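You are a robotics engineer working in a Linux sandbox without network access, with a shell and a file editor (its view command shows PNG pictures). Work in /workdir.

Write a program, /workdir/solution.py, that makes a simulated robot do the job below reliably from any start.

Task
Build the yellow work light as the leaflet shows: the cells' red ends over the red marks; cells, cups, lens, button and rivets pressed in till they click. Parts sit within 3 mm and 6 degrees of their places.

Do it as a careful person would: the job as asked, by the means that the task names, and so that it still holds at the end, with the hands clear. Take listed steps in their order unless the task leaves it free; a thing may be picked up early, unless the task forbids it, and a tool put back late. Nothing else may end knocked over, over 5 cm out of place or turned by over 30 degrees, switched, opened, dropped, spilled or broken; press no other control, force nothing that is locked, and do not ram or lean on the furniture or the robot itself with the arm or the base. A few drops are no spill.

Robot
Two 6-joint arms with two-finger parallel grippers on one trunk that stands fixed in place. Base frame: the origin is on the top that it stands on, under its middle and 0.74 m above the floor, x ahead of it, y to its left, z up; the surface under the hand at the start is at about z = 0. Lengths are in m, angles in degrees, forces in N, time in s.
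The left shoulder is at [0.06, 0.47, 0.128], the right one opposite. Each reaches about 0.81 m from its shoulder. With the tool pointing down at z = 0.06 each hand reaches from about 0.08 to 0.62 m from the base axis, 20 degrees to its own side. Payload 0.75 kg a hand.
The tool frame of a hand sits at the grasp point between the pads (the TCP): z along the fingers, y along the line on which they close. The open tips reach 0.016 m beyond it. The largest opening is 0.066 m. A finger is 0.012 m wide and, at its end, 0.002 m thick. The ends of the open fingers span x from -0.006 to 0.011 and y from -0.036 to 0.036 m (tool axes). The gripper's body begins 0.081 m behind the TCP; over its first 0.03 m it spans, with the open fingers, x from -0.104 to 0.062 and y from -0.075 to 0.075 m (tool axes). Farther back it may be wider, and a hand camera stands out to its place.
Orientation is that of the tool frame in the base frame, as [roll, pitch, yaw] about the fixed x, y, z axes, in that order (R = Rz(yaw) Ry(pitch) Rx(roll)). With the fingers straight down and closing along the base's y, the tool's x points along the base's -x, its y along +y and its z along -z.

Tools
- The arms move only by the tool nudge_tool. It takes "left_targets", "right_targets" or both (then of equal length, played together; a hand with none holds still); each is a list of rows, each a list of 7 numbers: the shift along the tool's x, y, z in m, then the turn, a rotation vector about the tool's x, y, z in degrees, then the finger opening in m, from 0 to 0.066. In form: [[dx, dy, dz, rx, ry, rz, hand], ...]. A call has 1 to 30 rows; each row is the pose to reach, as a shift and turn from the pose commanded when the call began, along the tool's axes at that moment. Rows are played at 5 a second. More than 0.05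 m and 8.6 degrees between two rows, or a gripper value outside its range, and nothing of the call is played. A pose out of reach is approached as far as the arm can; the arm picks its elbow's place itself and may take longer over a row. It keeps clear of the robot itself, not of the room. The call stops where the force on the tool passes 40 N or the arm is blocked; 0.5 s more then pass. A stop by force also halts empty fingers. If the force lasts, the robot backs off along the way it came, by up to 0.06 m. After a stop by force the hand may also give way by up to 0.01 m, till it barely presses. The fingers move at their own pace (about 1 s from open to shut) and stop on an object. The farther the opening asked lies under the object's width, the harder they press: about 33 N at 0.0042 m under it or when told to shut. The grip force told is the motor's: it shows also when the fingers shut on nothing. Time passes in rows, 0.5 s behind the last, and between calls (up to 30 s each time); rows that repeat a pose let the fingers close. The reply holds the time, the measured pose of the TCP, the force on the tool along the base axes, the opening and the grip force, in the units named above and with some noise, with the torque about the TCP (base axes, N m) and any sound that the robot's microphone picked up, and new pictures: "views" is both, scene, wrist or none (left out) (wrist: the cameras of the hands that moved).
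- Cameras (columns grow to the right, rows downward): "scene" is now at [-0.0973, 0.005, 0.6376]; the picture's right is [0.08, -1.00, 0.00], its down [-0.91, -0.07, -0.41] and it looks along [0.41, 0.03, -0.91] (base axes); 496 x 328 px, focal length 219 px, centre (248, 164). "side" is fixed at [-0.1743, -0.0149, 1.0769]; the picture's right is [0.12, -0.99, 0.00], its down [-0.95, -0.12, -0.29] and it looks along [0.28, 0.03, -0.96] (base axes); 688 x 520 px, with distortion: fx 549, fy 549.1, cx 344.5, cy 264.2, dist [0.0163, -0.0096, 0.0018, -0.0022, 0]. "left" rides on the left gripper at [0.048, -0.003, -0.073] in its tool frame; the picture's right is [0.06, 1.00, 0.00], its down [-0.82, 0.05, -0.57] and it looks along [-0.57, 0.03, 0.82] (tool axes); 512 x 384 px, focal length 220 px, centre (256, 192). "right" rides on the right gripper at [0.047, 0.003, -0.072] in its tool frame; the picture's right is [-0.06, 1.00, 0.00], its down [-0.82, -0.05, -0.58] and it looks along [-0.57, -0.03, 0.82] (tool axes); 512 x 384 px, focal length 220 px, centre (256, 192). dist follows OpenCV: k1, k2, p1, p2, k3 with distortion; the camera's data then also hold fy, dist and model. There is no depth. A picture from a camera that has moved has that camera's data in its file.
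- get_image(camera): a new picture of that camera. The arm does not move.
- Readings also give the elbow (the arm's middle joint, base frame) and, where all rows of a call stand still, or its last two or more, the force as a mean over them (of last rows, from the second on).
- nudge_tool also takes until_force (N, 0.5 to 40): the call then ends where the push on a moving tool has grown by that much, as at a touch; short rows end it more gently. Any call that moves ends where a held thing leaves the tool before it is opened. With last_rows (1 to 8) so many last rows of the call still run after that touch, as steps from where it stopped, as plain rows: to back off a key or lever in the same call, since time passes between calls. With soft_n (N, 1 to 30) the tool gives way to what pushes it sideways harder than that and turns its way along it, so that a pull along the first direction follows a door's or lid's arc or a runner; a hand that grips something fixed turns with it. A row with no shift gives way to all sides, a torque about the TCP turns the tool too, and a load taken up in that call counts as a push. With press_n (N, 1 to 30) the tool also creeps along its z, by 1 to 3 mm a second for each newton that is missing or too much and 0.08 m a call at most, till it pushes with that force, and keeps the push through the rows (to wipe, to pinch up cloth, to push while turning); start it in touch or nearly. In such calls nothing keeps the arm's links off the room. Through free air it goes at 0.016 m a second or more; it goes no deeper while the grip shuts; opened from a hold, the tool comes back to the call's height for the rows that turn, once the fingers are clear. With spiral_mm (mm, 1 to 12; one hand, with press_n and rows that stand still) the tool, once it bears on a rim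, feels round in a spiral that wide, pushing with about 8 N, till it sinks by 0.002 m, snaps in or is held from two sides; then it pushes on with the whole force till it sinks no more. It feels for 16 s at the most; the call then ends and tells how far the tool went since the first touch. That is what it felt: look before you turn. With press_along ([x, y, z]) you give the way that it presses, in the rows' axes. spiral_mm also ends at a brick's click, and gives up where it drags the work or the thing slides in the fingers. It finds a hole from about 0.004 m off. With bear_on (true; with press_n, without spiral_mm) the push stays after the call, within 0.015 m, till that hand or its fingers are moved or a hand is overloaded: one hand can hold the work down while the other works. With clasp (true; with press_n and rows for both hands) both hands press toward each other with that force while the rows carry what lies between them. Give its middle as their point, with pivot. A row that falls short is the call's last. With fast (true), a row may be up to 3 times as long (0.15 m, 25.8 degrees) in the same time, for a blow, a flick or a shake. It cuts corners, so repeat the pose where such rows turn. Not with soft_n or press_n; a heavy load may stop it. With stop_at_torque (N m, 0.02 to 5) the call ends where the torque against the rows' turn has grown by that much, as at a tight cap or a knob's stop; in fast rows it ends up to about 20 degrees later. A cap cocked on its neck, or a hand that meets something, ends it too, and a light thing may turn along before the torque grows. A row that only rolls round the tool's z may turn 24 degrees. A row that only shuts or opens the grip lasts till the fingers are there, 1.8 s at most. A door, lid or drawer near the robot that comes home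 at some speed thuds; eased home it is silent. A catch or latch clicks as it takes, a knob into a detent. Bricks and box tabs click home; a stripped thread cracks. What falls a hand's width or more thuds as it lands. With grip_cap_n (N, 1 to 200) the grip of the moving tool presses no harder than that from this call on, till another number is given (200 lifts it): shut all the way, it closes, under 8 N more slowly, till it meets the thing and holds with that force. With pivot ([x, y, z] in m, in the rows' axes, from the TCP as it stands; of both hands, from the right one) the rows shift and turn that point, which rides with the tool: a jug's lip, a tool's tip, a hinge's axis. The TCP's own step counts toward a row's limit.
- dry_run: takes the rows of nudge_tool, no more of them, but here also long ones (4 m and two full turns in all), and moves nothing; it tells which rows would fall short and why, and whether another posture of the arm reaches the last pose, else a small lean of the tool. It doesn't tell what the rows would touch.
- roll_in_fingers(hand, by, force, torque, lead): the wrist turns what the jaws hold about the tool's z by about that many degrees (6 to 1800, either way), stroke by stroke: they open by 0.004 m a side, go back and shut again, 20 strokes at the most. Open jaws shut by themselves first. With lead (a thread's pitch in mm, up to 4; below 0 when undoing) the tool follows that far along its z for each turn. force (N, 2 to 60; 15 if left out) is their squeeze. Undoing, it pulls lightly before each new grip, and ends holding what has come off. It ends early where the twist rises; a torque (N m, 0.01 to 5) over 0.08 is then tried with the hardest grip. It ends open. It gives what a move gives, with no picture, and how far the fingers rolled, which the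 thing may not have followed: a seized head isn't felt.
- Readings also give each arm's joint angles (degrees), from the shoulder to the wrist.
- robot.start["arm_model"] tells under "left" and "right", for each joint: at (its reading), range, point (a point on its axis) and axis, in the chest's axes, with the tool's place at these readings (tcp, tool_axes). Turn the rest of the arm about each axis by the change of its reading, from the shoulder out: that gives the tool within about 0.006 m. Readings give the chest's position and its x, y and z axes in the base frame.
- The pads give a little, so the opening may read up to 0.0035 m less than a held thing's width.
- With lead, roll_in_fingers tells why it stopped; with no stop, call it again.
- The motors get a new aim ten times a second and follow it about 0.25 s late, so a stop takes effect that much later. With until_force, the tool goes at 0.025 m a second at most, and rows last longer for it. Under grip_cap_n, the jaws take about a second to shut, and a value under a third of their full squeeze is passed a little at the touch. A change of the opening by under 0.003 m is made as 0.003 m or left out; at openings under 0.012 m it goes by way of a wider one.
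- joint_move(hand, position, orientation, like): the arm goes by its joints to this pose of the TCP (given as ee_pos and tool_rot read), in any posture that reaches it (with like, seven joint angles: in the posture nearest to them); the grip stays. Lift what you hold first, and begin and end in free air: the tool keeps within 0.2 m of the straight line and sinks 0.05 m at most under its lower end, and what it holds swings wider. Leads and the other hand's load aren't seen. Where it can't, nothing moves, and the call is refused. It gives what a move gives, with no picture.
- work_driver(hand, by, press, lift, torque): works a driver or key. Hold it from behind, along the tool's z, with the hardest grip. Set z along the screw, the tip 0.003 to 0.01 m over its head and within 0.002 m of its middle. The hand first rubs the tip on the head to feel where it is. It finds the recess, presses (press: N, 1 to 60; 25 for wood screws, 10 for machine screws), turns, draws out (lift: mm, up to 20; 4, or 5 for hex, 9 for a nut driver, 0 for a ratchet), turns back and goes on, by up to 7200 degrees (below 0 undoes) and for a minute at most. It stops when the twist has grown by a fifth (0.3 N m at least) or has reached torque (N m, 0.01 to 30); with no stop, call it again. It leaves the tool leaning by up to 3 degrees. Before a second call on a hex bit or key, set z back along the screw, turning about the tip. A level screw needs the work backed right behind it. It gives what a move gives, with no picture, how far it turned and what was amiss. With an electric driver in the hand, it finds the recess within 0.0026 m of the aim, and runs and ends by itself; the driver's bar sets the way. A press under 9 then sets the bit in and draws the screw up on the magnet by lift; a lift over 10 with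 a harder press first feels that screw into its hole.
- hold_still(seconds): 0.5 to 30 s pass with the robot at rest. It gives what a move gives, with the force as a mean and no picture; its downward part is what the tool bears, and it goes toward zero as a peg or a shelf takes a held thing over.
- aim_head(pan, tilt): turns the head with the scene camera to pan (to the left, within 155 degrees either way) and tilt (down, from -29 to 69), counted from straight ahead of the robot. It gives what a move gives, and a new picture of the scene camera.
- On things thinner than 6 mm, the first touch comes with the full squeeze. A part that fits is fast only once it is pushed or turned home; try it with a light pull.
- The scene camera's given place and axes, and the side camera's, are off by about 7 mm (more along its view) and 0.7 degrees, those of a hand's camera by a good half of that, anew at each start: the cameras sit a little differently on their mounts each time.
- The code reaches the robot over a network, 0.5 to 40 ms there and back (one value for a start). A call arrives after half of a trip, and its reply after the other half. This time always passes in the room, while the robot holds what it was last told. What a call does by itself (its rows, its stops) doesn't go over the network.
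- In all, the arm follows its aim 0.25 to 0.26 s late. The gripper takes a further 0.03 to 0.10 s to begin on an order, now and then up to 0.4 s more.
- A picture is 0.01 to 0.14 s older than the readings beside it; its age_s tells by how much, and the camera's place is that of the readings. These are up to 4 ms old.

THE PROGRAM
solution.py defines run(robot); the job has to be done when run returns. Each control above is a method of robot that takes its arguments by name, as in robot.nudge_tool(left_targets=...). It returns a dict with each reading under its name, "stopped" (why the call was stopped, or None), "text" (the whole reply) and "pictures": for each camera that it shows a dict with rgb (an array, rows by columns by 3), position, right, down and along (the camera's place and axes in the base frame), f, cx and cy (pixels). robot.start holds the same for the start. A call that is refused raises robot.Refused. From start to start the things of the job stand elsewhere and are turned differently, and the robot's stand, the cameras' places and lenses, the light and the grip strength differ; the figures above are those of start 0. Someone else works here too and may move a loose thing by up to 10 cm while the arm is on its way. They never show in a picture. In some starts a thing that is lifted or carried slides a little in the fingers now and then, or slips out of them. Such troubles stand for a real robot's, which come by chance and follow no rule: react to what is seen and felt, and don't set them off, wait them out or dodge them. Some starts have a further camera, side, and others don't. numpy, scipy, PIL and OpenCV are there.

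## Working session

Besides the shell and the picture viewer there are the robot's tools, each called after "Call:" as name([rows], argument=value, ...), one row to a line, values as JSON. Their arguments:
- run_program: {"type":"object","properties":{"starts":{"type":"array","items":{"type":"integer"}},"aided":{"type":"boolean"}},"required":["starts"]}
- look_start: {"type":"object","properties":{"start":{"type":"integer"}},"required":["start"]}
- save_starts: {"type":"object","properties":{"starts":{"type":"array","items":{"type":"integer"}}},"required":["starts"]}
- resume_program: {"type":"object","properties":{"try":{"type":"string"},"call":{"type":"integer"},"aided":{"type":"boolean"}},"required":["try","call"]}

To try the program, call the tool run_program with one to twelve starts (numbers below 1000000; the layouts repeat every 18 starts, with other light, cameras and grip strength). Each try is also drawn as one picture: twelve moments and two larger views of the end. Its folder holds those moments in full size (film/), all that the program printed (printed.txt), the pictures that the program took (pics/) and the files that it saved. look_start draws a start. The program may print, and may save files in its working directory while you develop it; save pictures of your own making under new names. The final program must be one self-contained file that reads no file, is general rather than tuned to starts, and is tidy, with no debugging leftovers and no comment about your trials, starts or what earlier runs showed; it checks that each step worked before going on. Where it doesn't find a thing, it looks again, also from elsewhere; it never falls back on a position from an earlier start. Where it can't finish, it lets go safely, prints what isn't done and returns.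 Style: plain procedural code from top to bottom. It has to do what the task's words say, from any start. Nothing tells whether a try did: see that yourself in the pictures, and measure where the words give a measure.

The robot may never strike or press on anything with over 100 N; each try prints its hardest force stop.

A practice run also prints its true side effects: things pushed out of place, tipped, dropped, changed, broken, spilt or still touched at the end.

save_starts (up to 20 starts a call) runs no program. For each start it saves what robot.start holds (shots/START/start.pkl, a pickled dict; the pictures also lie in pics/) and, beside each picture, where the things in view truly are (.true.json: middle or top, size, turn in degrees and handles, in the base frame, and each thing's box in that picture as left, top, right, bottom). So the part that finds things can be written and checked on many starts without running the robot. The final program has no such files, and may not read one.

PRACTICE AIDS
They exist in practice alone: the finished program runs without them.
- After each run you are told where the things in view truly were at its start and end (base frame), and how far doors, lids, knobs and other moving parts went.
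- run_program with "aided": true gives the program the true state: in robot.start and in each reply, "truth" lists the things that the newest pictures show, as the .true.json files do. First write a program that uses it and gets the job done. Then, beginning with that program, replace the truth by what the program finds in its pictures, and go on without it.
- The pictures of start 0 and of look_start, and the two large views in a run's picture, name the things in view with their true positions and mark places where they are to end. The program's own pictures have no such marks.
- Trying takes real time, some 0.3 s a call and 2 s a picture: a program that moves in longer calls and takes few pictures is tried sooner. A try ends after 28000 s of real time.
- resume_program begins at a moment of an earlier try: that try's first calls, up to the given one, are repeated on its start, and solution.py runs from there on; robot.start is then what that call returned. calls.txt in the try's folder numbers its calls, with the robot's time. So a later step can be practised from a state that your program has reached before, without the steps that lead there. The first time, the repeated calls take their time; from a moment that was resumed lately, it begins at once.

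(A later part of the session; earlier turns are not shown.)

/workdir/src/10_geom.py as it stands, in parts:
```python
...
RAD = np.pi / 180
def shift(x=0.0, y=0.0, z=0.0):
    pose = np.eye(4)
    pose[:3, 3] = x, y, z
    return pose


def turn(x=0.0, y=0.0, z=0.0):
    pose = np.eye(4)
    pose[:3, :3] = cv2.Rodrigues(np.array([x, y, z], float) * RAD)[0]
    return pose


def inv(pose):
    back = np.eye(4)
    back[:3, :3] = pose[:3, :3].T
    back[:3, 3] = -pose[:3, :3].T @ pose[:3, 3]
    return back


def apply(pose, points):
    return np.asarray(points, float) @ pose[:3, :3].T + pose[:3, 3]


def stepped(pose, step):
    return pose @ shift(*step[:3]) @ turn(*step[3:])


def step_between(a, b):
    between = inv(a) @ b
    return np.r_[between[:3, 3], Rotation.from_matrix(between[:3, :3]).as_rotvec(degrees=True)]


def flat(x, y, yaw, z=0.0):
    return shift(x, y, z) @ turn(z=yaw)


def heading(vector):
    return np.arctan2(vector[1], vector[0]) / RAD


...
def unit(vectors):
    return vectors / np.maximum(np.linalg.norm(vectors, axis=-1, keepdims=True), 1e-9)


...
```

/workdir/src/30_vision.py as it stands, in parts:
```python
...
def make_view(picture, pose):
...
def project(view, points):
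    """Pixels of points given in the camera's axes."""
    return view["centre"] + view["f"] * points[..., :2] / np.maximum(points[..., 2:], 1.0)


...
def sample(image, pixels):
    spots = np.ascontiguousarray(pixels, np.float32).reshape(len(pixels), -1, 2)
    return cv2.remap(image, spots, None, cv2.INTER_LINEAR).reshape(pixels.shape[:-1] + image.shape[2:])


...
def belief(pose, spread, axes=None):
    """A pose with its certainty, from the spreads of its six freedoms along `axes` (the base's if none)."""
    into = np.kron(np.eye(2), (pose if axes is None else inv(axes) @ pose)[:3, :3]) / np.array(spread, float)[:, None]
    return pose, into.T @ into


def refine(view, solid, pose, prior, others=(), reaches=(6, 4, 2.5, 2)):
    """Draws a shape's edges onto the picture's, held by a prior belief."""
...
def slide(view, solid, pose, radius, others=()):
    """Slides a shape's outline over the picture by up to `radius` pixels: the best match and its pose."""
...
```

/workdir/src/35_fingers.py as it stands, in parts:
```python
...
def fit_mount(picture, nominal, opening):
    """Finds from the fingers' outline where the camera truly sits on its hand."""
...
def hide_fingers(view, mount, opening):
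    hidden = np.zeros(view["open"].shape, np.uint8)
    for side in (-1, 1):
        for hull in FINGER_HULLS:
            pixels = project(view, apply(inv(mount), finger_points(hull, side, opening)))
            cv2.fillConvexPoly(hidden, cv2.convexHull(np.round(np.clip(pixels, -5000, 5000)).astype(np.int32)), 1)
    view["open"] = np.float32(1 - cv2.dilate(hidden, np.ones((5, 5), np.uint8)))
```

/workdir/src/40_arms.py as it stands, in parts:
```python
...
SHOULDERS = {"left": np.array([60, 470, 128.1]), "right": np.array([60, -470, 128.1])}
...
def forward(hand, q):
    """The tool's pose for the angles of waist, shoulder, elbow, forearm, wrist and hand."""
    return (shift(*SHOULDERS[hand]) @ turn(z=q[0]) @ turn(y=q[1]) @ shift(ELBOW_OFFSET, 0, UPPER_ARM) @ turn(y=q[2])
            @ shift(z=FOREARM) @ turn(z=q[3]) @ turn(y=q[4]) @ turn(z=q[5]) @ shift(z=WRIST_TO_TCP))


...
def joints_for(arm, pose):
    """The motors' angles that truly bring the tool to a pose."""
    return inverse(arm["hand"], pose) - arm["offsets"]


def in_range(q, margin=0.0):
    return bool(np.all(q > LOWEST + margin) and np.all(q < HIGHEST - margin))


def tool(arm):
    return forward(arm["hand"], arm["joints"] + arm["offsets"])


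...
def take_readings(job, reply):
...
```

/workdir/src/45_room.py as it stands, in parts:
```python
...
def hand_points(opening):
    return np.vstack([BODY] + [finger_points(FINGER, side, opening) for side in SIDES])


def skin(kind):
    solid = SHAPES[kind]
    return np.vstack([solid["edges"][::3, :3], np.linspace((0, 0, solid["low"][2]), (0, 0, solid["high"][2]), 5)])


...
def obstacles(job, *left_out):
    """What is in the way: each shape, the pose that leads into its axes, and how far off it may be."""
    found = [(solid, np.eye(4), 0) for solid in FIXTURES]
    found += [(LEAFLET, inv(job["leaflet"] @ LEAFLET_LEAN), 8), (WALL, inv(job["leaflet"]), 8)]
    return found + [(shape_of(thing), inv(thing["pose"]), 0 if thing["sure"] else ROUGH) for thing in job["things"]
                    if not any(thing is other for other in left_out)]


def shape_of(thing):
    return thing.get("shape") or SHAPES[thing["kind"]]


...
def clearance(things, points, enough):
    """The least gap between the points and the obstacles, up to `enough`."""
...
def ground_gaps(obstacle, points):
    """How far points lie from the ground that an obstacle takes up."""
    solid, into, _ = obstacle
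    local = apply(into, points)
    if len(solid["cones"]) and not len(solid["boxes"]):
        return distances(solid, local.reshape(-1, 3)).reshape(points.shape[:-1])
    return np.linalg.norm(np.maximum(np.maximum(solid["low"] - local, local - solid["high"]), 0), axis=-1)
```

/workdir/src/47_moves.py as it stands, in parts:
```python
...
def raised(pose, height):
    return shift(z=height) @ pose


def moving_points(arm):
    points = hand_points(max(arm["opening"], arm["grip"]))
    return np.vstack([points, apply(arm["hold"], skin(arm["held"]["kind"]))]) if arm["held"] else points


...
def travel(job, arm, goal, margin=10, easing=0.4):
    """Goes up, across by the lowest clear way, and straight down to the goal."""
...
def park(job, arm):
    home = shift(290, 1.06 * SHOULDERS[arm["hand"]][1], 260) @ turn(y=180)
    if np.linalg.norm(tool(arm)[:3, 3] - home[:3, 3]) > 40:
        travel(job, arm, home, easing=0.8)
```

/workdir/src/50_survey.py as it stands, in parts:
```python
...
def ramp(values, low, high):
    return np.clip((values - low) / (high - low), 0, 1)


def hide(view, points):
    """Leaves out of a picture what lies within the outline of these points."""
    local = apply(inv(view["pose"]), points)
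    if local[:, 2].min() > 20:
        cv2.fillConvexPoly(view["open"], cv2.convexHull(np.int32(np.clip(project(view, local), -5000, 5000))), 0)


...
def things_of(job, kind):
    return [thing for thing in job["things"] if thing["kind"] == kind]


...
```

```bash
cd /workdir; cat > src/27_job.py <<'E'


# How each part is gripped as it lies: its width, the height at which the pads bear, the height of
# the fingertips, the places along it, and the step between the ways round.
GRIPS = {kind: dict(zip(("width", "contact", "low", "alongs", "spin"), grip)) for kind, grip in {
    "back": (56, 10, 4, (0, -20, 20, -40, 40), 180),
    "cell": (18, 9, 4, (0, -6, 6, -12, 12), 180),
    "switch": (16, 13, 7, (0,), 90),
    "strip": (48, 8, 3, (0, -18, 18, -36, 36), 180),
    "cup": (30, 13, 7.5, (0,), 15),
    "front": (56, 27, 19, (0, -20, 20, -40, 40), 180),
    "lens": (36, 8, 4.5, (0, -18, 18, -36, 36), 180),
    "button": (16, 14, 10.5, (0,), 15),
    "rivet": (12.2, 6.1, 1.8, (0,), 180),
}.items()}

# How each part goes in: its height over the seat where it first meets its guides, the height over
# the seat down to which the fingers take it, the step between equal ways round, and whether it clicks.
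FITS = {kind: dict(zip(("entry", "release", "spin", "clicks"), fit)) for kind, fit in {
    "cell": (14.7, 0, 360, True),
    "switch": (3.7, 0, 180, False),
    "strip": (7, 0, 360, False),
    "cup": (3.5, 0, 15, True),
    "front": (30.6, 0, 360, False),
    "lens": (3, 0, 180, True),
    "button": (8, 0, 15, True),
    "rivet": (14, 4, 15, True),
}.items()}

# The leaflet's steps, with each part's seat in the axes of the light's back.
STEPS = ([("cell", shift(x, 0, 12.3) @ turn(y=90)) for x in (-58.6, 14.2)]
         + [("switch", shift(74, 0, 20.5)), ("strip", shift(-17, 0, 17.3))]
         + [("cup", shift(x - 17, 0, 26.1)) for x in LAMPS]
         + [("front", shift(0, 0, 13.7)), ("lens", shift(-17, 0, 44.7)), ("button", shift(74, 0, 40))]
         + [("rivet", shift(x, y, 33.7)) for x, y in CORNERS])


class Trouble(Exception):
    """A step did not go as it should."""


def lying(kind):
    """A part's pose as it lies on the table, from level axes under the place where it is gripped."""
    return {"cell": shift(z=9) @ turn(y=90), "rivet": shift(18.5, 0, 6.1) @ turn(y=-90)}.get(kind, np.eye(4))


def footing(thing):
    return thing["pose"] @ inv(lying(thing["kind"]))
E
cat > src/60_look.py <<'E'


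# ---------------------------------------------------------------------------------------------
# Close looks with a hand's camera
# ---------------------------------------------------------------------------------------------

REACHES = (6, 4, 3, 2.5, 2, 2)
ROUND = ("cup", "button")


def nominal_mount(hand):
    side = np.sign(SHOULDERS[hand][1])
    right, along = unit(np.array([0.0595 * side, 0.998, 0])), unit(np.array([-0.574, 0.0343 * side, 0.818]))
    mount = shift(47.5, -3 * side, -72.5)
    mount[:3, :3] = Rotation.from_matrix(np.array([right, np.cross(along, right), along]).T).as_matrix()
    return mount


def look(job, arm):
    picture = take_readings(job, job["robot"].get_image(camera=arm["hand"]))["pictures"][arm["hand"]]
    view = make_view(picture, tool(arm) @ arm["mount"])
    hide_fingers(view, arm["mount"], arm["opening"])
    if arm["held"]:
        arm["held"]["pose"] = tool(arm) @ arm["hold"]
    return dict(view, picture=picture)


def neighbours(job, thing):
    return [(shape_of(other), other["pose"]) for other in job["things"] if other is not thing and other["sure"]
            and np.linalg.norm(other["pose"][:2, 3] - thing["pose"][:2, 3]) < 45 + reach_of(other) + reach_of(thing)]


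def reach_of(thing):
    return FOOTPRINTS[thing["kind"]][0] / 2


def resting(job, kind, pose):
    """The belief that a thing rests on the table, or on the stand, about where the pose puts it."""
    foot = pose @ inv(lying(kind))
    gap = min([np.linalg.norm(np.maximum(abs(apply(inv(stand["pose"]), foot[:3, 3])[:2]) - (90, 40), 0))
               for stand in things_of(job, "stand") if kind != "stand"], default=99)
    leaning = kind == "cell" and gap < 33
    level = flat(foot[0, 3], foot[1, 3], heading(foot[:, 0]), 6 if gap == 0 else 2 * leaning)
    return belief(level @ lying(kind), (20, 20, 2.5 if gap < 10 or leaning else 1, 0.5, 8 if leaning else 0.5, 15), level)


def search_turns(thing):
    kind = thing["kind"]
    if kind in ROUND:
        return (0,)
    if kind in ("switch", "rivet"):
        return range(0, FITS[kind]["spin"] if kind == "switch" else 360, 15)
    return [flip + yaw for flip in (0, 180)[:2 - (kind == "lens")] for yaw in (0, -4, 4, -8, 8)]


def best_fit(job, view, thing, radius, turns):
    """Seeks a thing within `radius` of where it is thought to be, turned by any of `turns`."""
    kind, solid, others = thing["kind"], shape_of(thing), neighbours(job, thing)
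    view = dict(view, open=view["open"].copy())
    for twin in things_of(job, kind):
        if twin is not thing and twin["sure"] and not thing["sure"]:
            hide(view, apply(twin["pose"], skin(kind)))
    pixels = int(radius * view["f"] / np.linalg.norm(thing["pose"][:3, 3] - view["pose"][:3, 3])) + 2
    starts = [slide(view, solid, footing(thing) @ turn(z=yaw) @ lying(kind), pixels, others) for yaw in turns]
    fits = [refine(view, solid, pose, resting(job, kind, pose), others, REACHES)
            for _, pose in sorted(starts, key=lambda start: -start[0])[:3]]
    return max(fits, key=lambda fit: fit["score"] * np.sqrt(fit["count"]))


def locate(job, view, thing, wide=False):
    """Sets a thing's pose from a picture, and tells whether it was found there."""
    wide = wide or not thing["sure"]
    fit = best_fit(job, view, thing, 28 if wide else 6, search_turns(thing) if wide else (0,))
    found = fit["score"] > 0.45 and fit["count"] > 9
    if found:
        thing.update(pose=fit["pose"], sure=True)
    return found


def in_sight(view, thing):
    """The share of a thing that lies in the open part of a picture."""
    local = apply(inv(view["pose"]) @ thing["pose"], skin(thing["kind"]))
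    return np.mean(sample(view["open"], project(view, local)) * (local[:, 2] > 30) * (np.linalg.norm(local, axis=1) < 330))


def locate_around(job, view, point):
    """Finds the things near a point that are known only roughly."""
    for thing in sorted(job["things"], key=lambda thing: -reach_of(thing)):
        near = np.linalg.norm(thing["pose"][:2, 3] - point[:2]) < 130 + reach_of(thing)
        if near and not thing["sure"] and in_sight(view, thing) > (0.5 if reach_of(thing) > 50 else 0.9):
            locate(job, view, thing)


def viewpoints(job, arm, point, distance, leans, margin=12):
    """The clear poses from which the camera sees a point from above, with their joint angles and leans."""
    points, around, found = moving_points(arm), obstacles(job, arm["held"]), []
    for lean, roll in leans:
        for yaw in range(0, 360, 30):
            pose = shift(*point) @ turn(z=yaw) @ turn(y=180 - lean) @ turn(x=roll) @ shift(0.14 * distance - 47.5, 0, 72.5 - distance)
            q, swept = joints_for(arm, pose), apply(pose, points)
            if in_range(q, 5) and swept[:, 2].min() > 30 + margin and clearance(around, swept, margin) >= margin:
                found.append((pose, q, np.hypot(lean, roll)))
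    return found


def look_at(job, arm, thing, distance=165, margin=12):
    """Takes a picture of a thing, a long one lying across it."""
    def cost(choice):
        pose, q, lean = choice
        lengthwise = abs(pose[:3, 0] @ footing(thing)[:3, 0]) * (reach_of(thing) > 30)
        return lean / 12 + abs(q - arm["joints"])[3:].max() / 150 + abs(q[5]) / 150 + 3 * lengthwise ** 2

    for leans in (((0, 0), (15, 0), (0, -15), (0, 15)), ((30, 0), (15, -25), (15, 25), (-15, 0), (42, 0))):
        for farther in (0, 45):
            choices = viewpoints(job, arm, footing(thing)[:3, 3], distance + farther, leans, margin)
            if choices:
                travel(job, arm, min(choices, key=cost)[0], margin, 0.7)
                return look(job, arm)
    raise Trouble("the %s cannot be looked at" % thing["kind"])


def nearer_arm(job, thing):
    return min(job["arms"].values(), key=lambda arm: np.linalg.norm(SHOULDERS[arm["hand"]] - thing["pose"][:3, 3]))


def take_turn(job, arm):
    for other in job["arms"].values():
        if other is not arm:
            park(job, other)


def forget(job, thing):
    job["things"] = [other for other in job["things"] if other is not thing]


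def inspect(job, arm, thing):
    """Looks closely at a loose thing and at what lies round it. One that is not there is forgotten."""
    take_turn(job, arm)
    for distance in (165, 215):
        view = look_at(job, arm, thing, distance + reach_of(thing) / 5)
        found = locate(job, view, thing, wide=True)
        locate_around(job, view, thing["pose"][:3, 3])
        if found:
            return True
    forget(job, thing)
    job["refuted"].append((thing["kind"], footing(thing)[:2, 3]))
    return False


def find_hold(job, arm, view):
    """Measures how the part sits in the fingers."""
    thing, prior = arm["held"], belief(tool(arm) @ arm["hold"], (2, 0.25, 1.5, 0.5, 2, 0.5), tool(arm))
    thing["pose"] = prior[0]
    others = neighbours(job, thing)
    fits = [refine(view, shape_of(thing), thing["pose"], prior, others, reaches) for reaches in (REACHES, (12, 8) + REACHES)]
    fit = max(fits, key=lambda fit: fit["score"])
    if fit["score"] > 0.4:
        thing["pose"], arm["hold"] = fit["pose"], inv(tool(arm)) @ fit["pose"]
    return fit["score"] > 0.4


# ---------------------------------------------------------------------------------------------
# Learning where an arm truly is, from pictures of the light's back
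# ---------------------------------------------------------------------------------------------

def solve_arm(arm, sightings, place, spread):
    """The joints' offsets and the camera's seat that explain the sightings, and the back's place with them."""
    def mounted(x):
        return stepped(TIP, x[9:]) @ inv(TIP) @ arm["first mount"]

    def misses(x):
        eye, back = mounted(x), flat(*(place + x[:3]))
        return np.concatenate([weights @ step_between(seen, inv(forward(arm["hand"], q + x[3:9]) @ eye) @ back)
                               for q, seen, weights in sightings] + [x / spreads])

    spreads = np.r_[spread, spread, spread / 3, 1, 1.5, 1.5, 3, 3, 3, 0.2, 0.2, 0.4, 0.5, 0.5, 0.3]
    x = least_squares(misses, np.r_[0, 0, 0, arm["offsets"], np.zeros(6)], loss="soft_l1", f_scale=3, max_nfev=12).x
    arm["offsets"], arm["mount"] = x[3:9], mounted(x)
    return flat(*(place + x[:3])), np.sqrt(np.mean(misses(x) ** 2))


def sight_back(job, arm, view, radius, turns, heights):
    """The back's pose in a picture, without trusting the arm: as a pose, and as a sighting for solve_arm."""
    back = job["back"]
    starts = [slide(view, shape_of(back), raised(back["pose"], z) @ turn(z=yaw), radius) for yaw in turns for z in heights]
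    fits = [refine(view, shape_of(back), pose, belief(pose, (30, 30, 30, 10, 10, 10)), reaches=(9, 7, 6) + REACHES)
            for _, pose in sorted(starts, key=lambda start: -start[0])[:4]]
    fit = max(fits, key=lambda fit: fit["score"] * np.sqrt(fit["count"]))
    if fit["score"] < 0.5 or fit["count"] < 40:
        return None, None
    noise = 0.3 * np.linalg.inv(fit["certainty"] + 1e-4 * np.eye(6)) + np.diag([0.2, 0.2, 0.2, 0.05, 0.05, 0.05]) ** 2
    return fit["pose"], (arm["joints"], inv(view["pose"]) @ fit["pose"], np.linalg.inv(np.linalg.cholesky(noise)))


def spread_out(choices, count):
    """So many viewpoints whose wrists differ most, in the order of the hand's turn."""
    wrists = np.array([q[3:] * (1, 1.5, 0.35) for _, q, _ in choices])
    chosen = [int(np.linalg.norm(wrists - wrists.mean(axis=0), axis=1).argmax())]
    while len(chosen) < min(count, len(choices)):
        chosen.append(int(np.linalg.norm(wrists[:, None] - wrists[chosen], axis=2).min(axis=1).argmax()))
    return sorted((choices[number] for number in chosen), key=lambda choice: choice[1][5])


def calibrate(job, arm):
    back = job["back"]
    take_turn(job, arm)
    view = look_at(job, arm, back, 215, 30)
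    if "first mount" not in arm:
        score, arm["mount"] = fit_mount(view["picture"], arm["mount"], arm["opening"])
        arm["first mount"] = arm["mount"]
        view = look(job, arm)
    pose, sighting = sight_back(job, arm, view, 64, [flip + yaw for flip in (0, 180) for yaw in (-8, -4, 0, 4, 8)], (-12, 0, 12))
    if pose is None:
        return False
    known, spread = (back["pose"], 3) if back["sure"] else (pose, 100)
    place, sightings = np.r_[known[:2, 3], heading(known[:, 0])], [sighting]
    back["pose"], _ = solve_arm(arm, sightings, place, spread)
    leans = ((0, 0), (22, 0), (-12, 0), (8, -20), (8, 20))
    for goal, _, _ in spread_out(viewpoints(job, arm, raised(back["pose"], 15)[:3, 3], 175, leans, 18), 6):
        travel(job, arm, goal, 15, 0.6)
        pose, sighting = sight_back(job, arm, look(job, arm), 36, (-3, 0, 3), (0,))
        if pose is not None:
            sightings.append(sighting)
            back["pose"], misfit = solve_arm(arm, sightings, place, spread)
    back["sure"] = arm["known"] = len(sightings) >= 4 and misfit < 2.5
    return arm["known"]
E
cat > src/70_plan.py <<'E'


# ---------------------------------------------------------------------------------------------
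# Choosing grips and places
# ---------------------------------------------------------------------------------------------

def grasps(kind):
    """The tool's poses in a part's axes that grip it, each with its cost."""
    grip = GRIPS[kind]
    for lean in (0, 10, -10, 20, -20, 30, -30) + ((39, 45) if kind == "rivet" else ()):
        sine = np.sin(lean * RAD)
        for along in grip["alongs"]:
            tip = shift(along + (grip["contact"] - grip["low"]) * sine, 0, grip["low"] + 5 * abs(sine))
            for spin in range(0, 360, grip["spin"]):
                yield abs(lean) / 8 + abs(along) / 15, inv(lying(kind)) @ turn(z=spin) @ tip @ turn(y=180 - lean) @ inv(TIP)


def pose_cost(arm, pose, opening, around, headroom):
    """How ill a pose suits an arm: infinite if it is out of reach or the hand would strike something."""
    q = joints_for(arm, pose)
    if not in_range(q, 4) or not in_range(joints_for(arm, raised(pose, headroom)), 1):
        return np.inf
    points = apply(pose, hand_points(opening))
    gap = min(clearance(around, points, 7), points[:len(BODY), 2].min() - 3)
    return (7 - gap) ** 2 / 5 + max(0, 48 - q[2]) / 8 + max(0, 30 - q[4]) / 8 + abs(q[5]) / 200 if gap > -1 else np.inf


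def plan(job, thing, pose, targets, hands=SHOULDERS):
    """The best arm, grasp, opening and target for bringing a part from a pose to one of the targets."""
    width, around = GRIPS[thing["kind"]]["width"], obstacles(job, thing)
    best = {"cost": np.inf}
    for arm in (job["arms"][hand] for hand in hands):
        for cost, grasp in grasps(thing["kind"]):
            if cost >= best["cost"]:
                continue
            extra, opening = min((pose_cost(arm, pose @ grasp, width + room, around, 70) + (11 - room) / 4, min(width + room, 66))
                                 for room in (11, 6))
            for target in targets if cost + extra < best["cost"] else ():
                camera = apply(target @ grasp, (60, 0, 0)) - job["back"]["pose"][:3, 3]
                total = cost + extra + min(np.linalg.norm(camera[:2]), 160) / 80
                total += pose_cost(arm, target @ grasp, width + 6, around, 45) if total < best["cost"] else 0
                if total < best["cost"]:
                    best = {"cost": total, "arm": arm, "grasp": grasp, "opening": opening, "target": target}
    return best


def seats(job, kind, seat):
    """The equal poses at which the fingers can leave a part in its seat."""
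    above = job["back"]["pose"] @ raised(seat, FITS[kind]["release"])
    return [above @ turn(z=spin) for spin in range(0, 360, FITS[kind]["spin"])]


def spines(places, length):
    """Points along the middle of a footprint, for rows of x, y and heading."""
    along = np.linspace(-length / 2, length / 2, int(length / 25) + 2)
    x, y, yaw = places.T[..., None]
    return np.dstack([x + along * np.cos(yaw * RAD), y + along * np.sin(yaw * RAD), 4 + 0 * x * along])


def from_shoulder(hand, points):
    return np.linalg.norm(points[..., :2] - SHOULDERS[hand][:2], axis=-1)


def grid(xs, ys, yaws):
    return np.stack(np.meshgrid(xs, ys, yaws), axis=-1).reshape(-1, 3).astype(float)


def choose_site(job):
    """Where to build the light so that the fewest parts have to be handled twice, and what lies in the way there."""
    back = job["back"]
    places = np.vstack([np.r_[back["pose"][:2, 3], heading(back["pose"][:, 0])],
                        grid(range(150, 400, 12), range(-156, 157, 12), range(0, 180, 15))])
    middle, ends = spines(places, 170), spines(places, 192)[:, (0, -1)]
    far = {hand: from_shoulder(hand, ends).max(axis=1) for hand in SHOULDERS}
    cost = 1.2 * (np.arange(len(places)) > 0) + np.maximum(np.minimum(*far.values()) - 480, 0) / 100
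    cost += 100 * (np.maximum(*far.values()) > 690) + 100 * (np.minimum(*far.values()) > 555)
    fixed = obstacles(job, *job["things"])
    for obstacle, room in zip(fixed, (95, 60, 80, 80, 75, 60)):
        cost += np.maximum(room - ground_gaps(obstacle, middle).min(axis=1), 0) / 5
    gaps = []
    for thing in (thing for thing in job["things"] if thing is not back):
        gap = ground_gaps((shape_of(thing), inv(thing["pose"]), 0), middle).min(axis=1) - 30
        gap[0] = 99
        gaps.append((thing, gap))
        cost += (100 if thing["kind"] == "stand" else 1.1) * (gap < 14) + 0.3 * ramp(-gap, -30, -14)
        if thing["kind"] != "stand":
            cost += np.min([np.maximum(ramp(far[hand], 545, 575), ramp(from_shoulder(hand, thing["pose"][:3, 3]), 560, 600))
                            for hand in SHOULDERS], axis=0)
    best = cost.argmin()
    return flat(*places[best]), sorted(((gap[best], thing) for thing, gap in gaps if gap[best] < 40), key=lambda pair: pair[0])


def free_spots(job, thing, site):
    """Poses on the bare table, clear of the site, that suit a part which is to go there."""
    kind = thing["kind"]
    length, width = FOOTPRINTS[kind][:2]
    places = grid(range(110, 440, 20), range(-400, 401, 20), (0,) if kind in ROUND else range(0, 360, 30))
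    middle = spines(places, length - width)
    around = obstacles(job, thing) + [(SHAPES["back"], inv(site), 10)]
    gap = np.min([ground_gaps(obstacle, middle).min(axis=1) - obstacle[2] for obstacle in around], axis=0) - width / 2
    near = min(SHOULDERS, key=lambda hand: from_shoulder(hand, site[:3, 3]))
    serving = [hand for hand in SHOULDERS if hand == near or from_shoulder(hand, spines(np.array(
        [np.r_[site[:2, 3], heading(site[:, 0])]]), 192)).max() < 560]
    reach = np.min([from_shoulder(hand, places) for hand in serving], axis=0)
    fetch = from_shoulder(nearer_arm(job, thing)["hand"], places)
    cost = (np.maximum(50 - gap, 0) / 10 + np.maximum(abs(reach - 400) - 90, 0) / 15 + np.maximum(fetch - 520, 0) / 15
            + np.linalg.norm(places[:, :2] - footing(thing)[:2, 3], axis=1) / 150)
    while True:
        best = np.where(gap > 12, cost, np.inf).argmin()
        if gap[best] <= 12:
            return
        here = np.linalg.norm(places[:, :2] - places[best, :2], axis=1)
        yield [flat(*place) @ lying(kind) for place in places[(here < 1) & (gap > max(12, min(gap[best], 50) - 10))]]
        gap[here < 45] = 0


def plan_aside(job, thing, site, then=None):
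    """A plan for laying a part on a free spot, from which it can go to one of the poses `then`."""
    for _, spots in zip(range(10), free_spots(job, thing, site)):
        if then:
            onward = np.array([plan(job, thing, spot, then)["cost"] for spot in spots])
            spots = [spot for spot, cost in zip(spots, onward) if cost < min(onward.min() + 1.5, 16)]
        elif thing["kind"] not in ROUND:
            spots = sorted(spots, key=lambda spot: np.linalg.norm(step_between(thing["pose"], spot)[3:]))[:5]
        choice = plan(job, thing, thing["pose"], [spot @ turn(z=spin) for spot in spots
                                                  for spin in (range(0, 360, 45) if thing["kind"] in ROUND else (0,))])
        if choice["cost"] < np.inf:
            return choice
    return None
E
```

```text
(no output)
```

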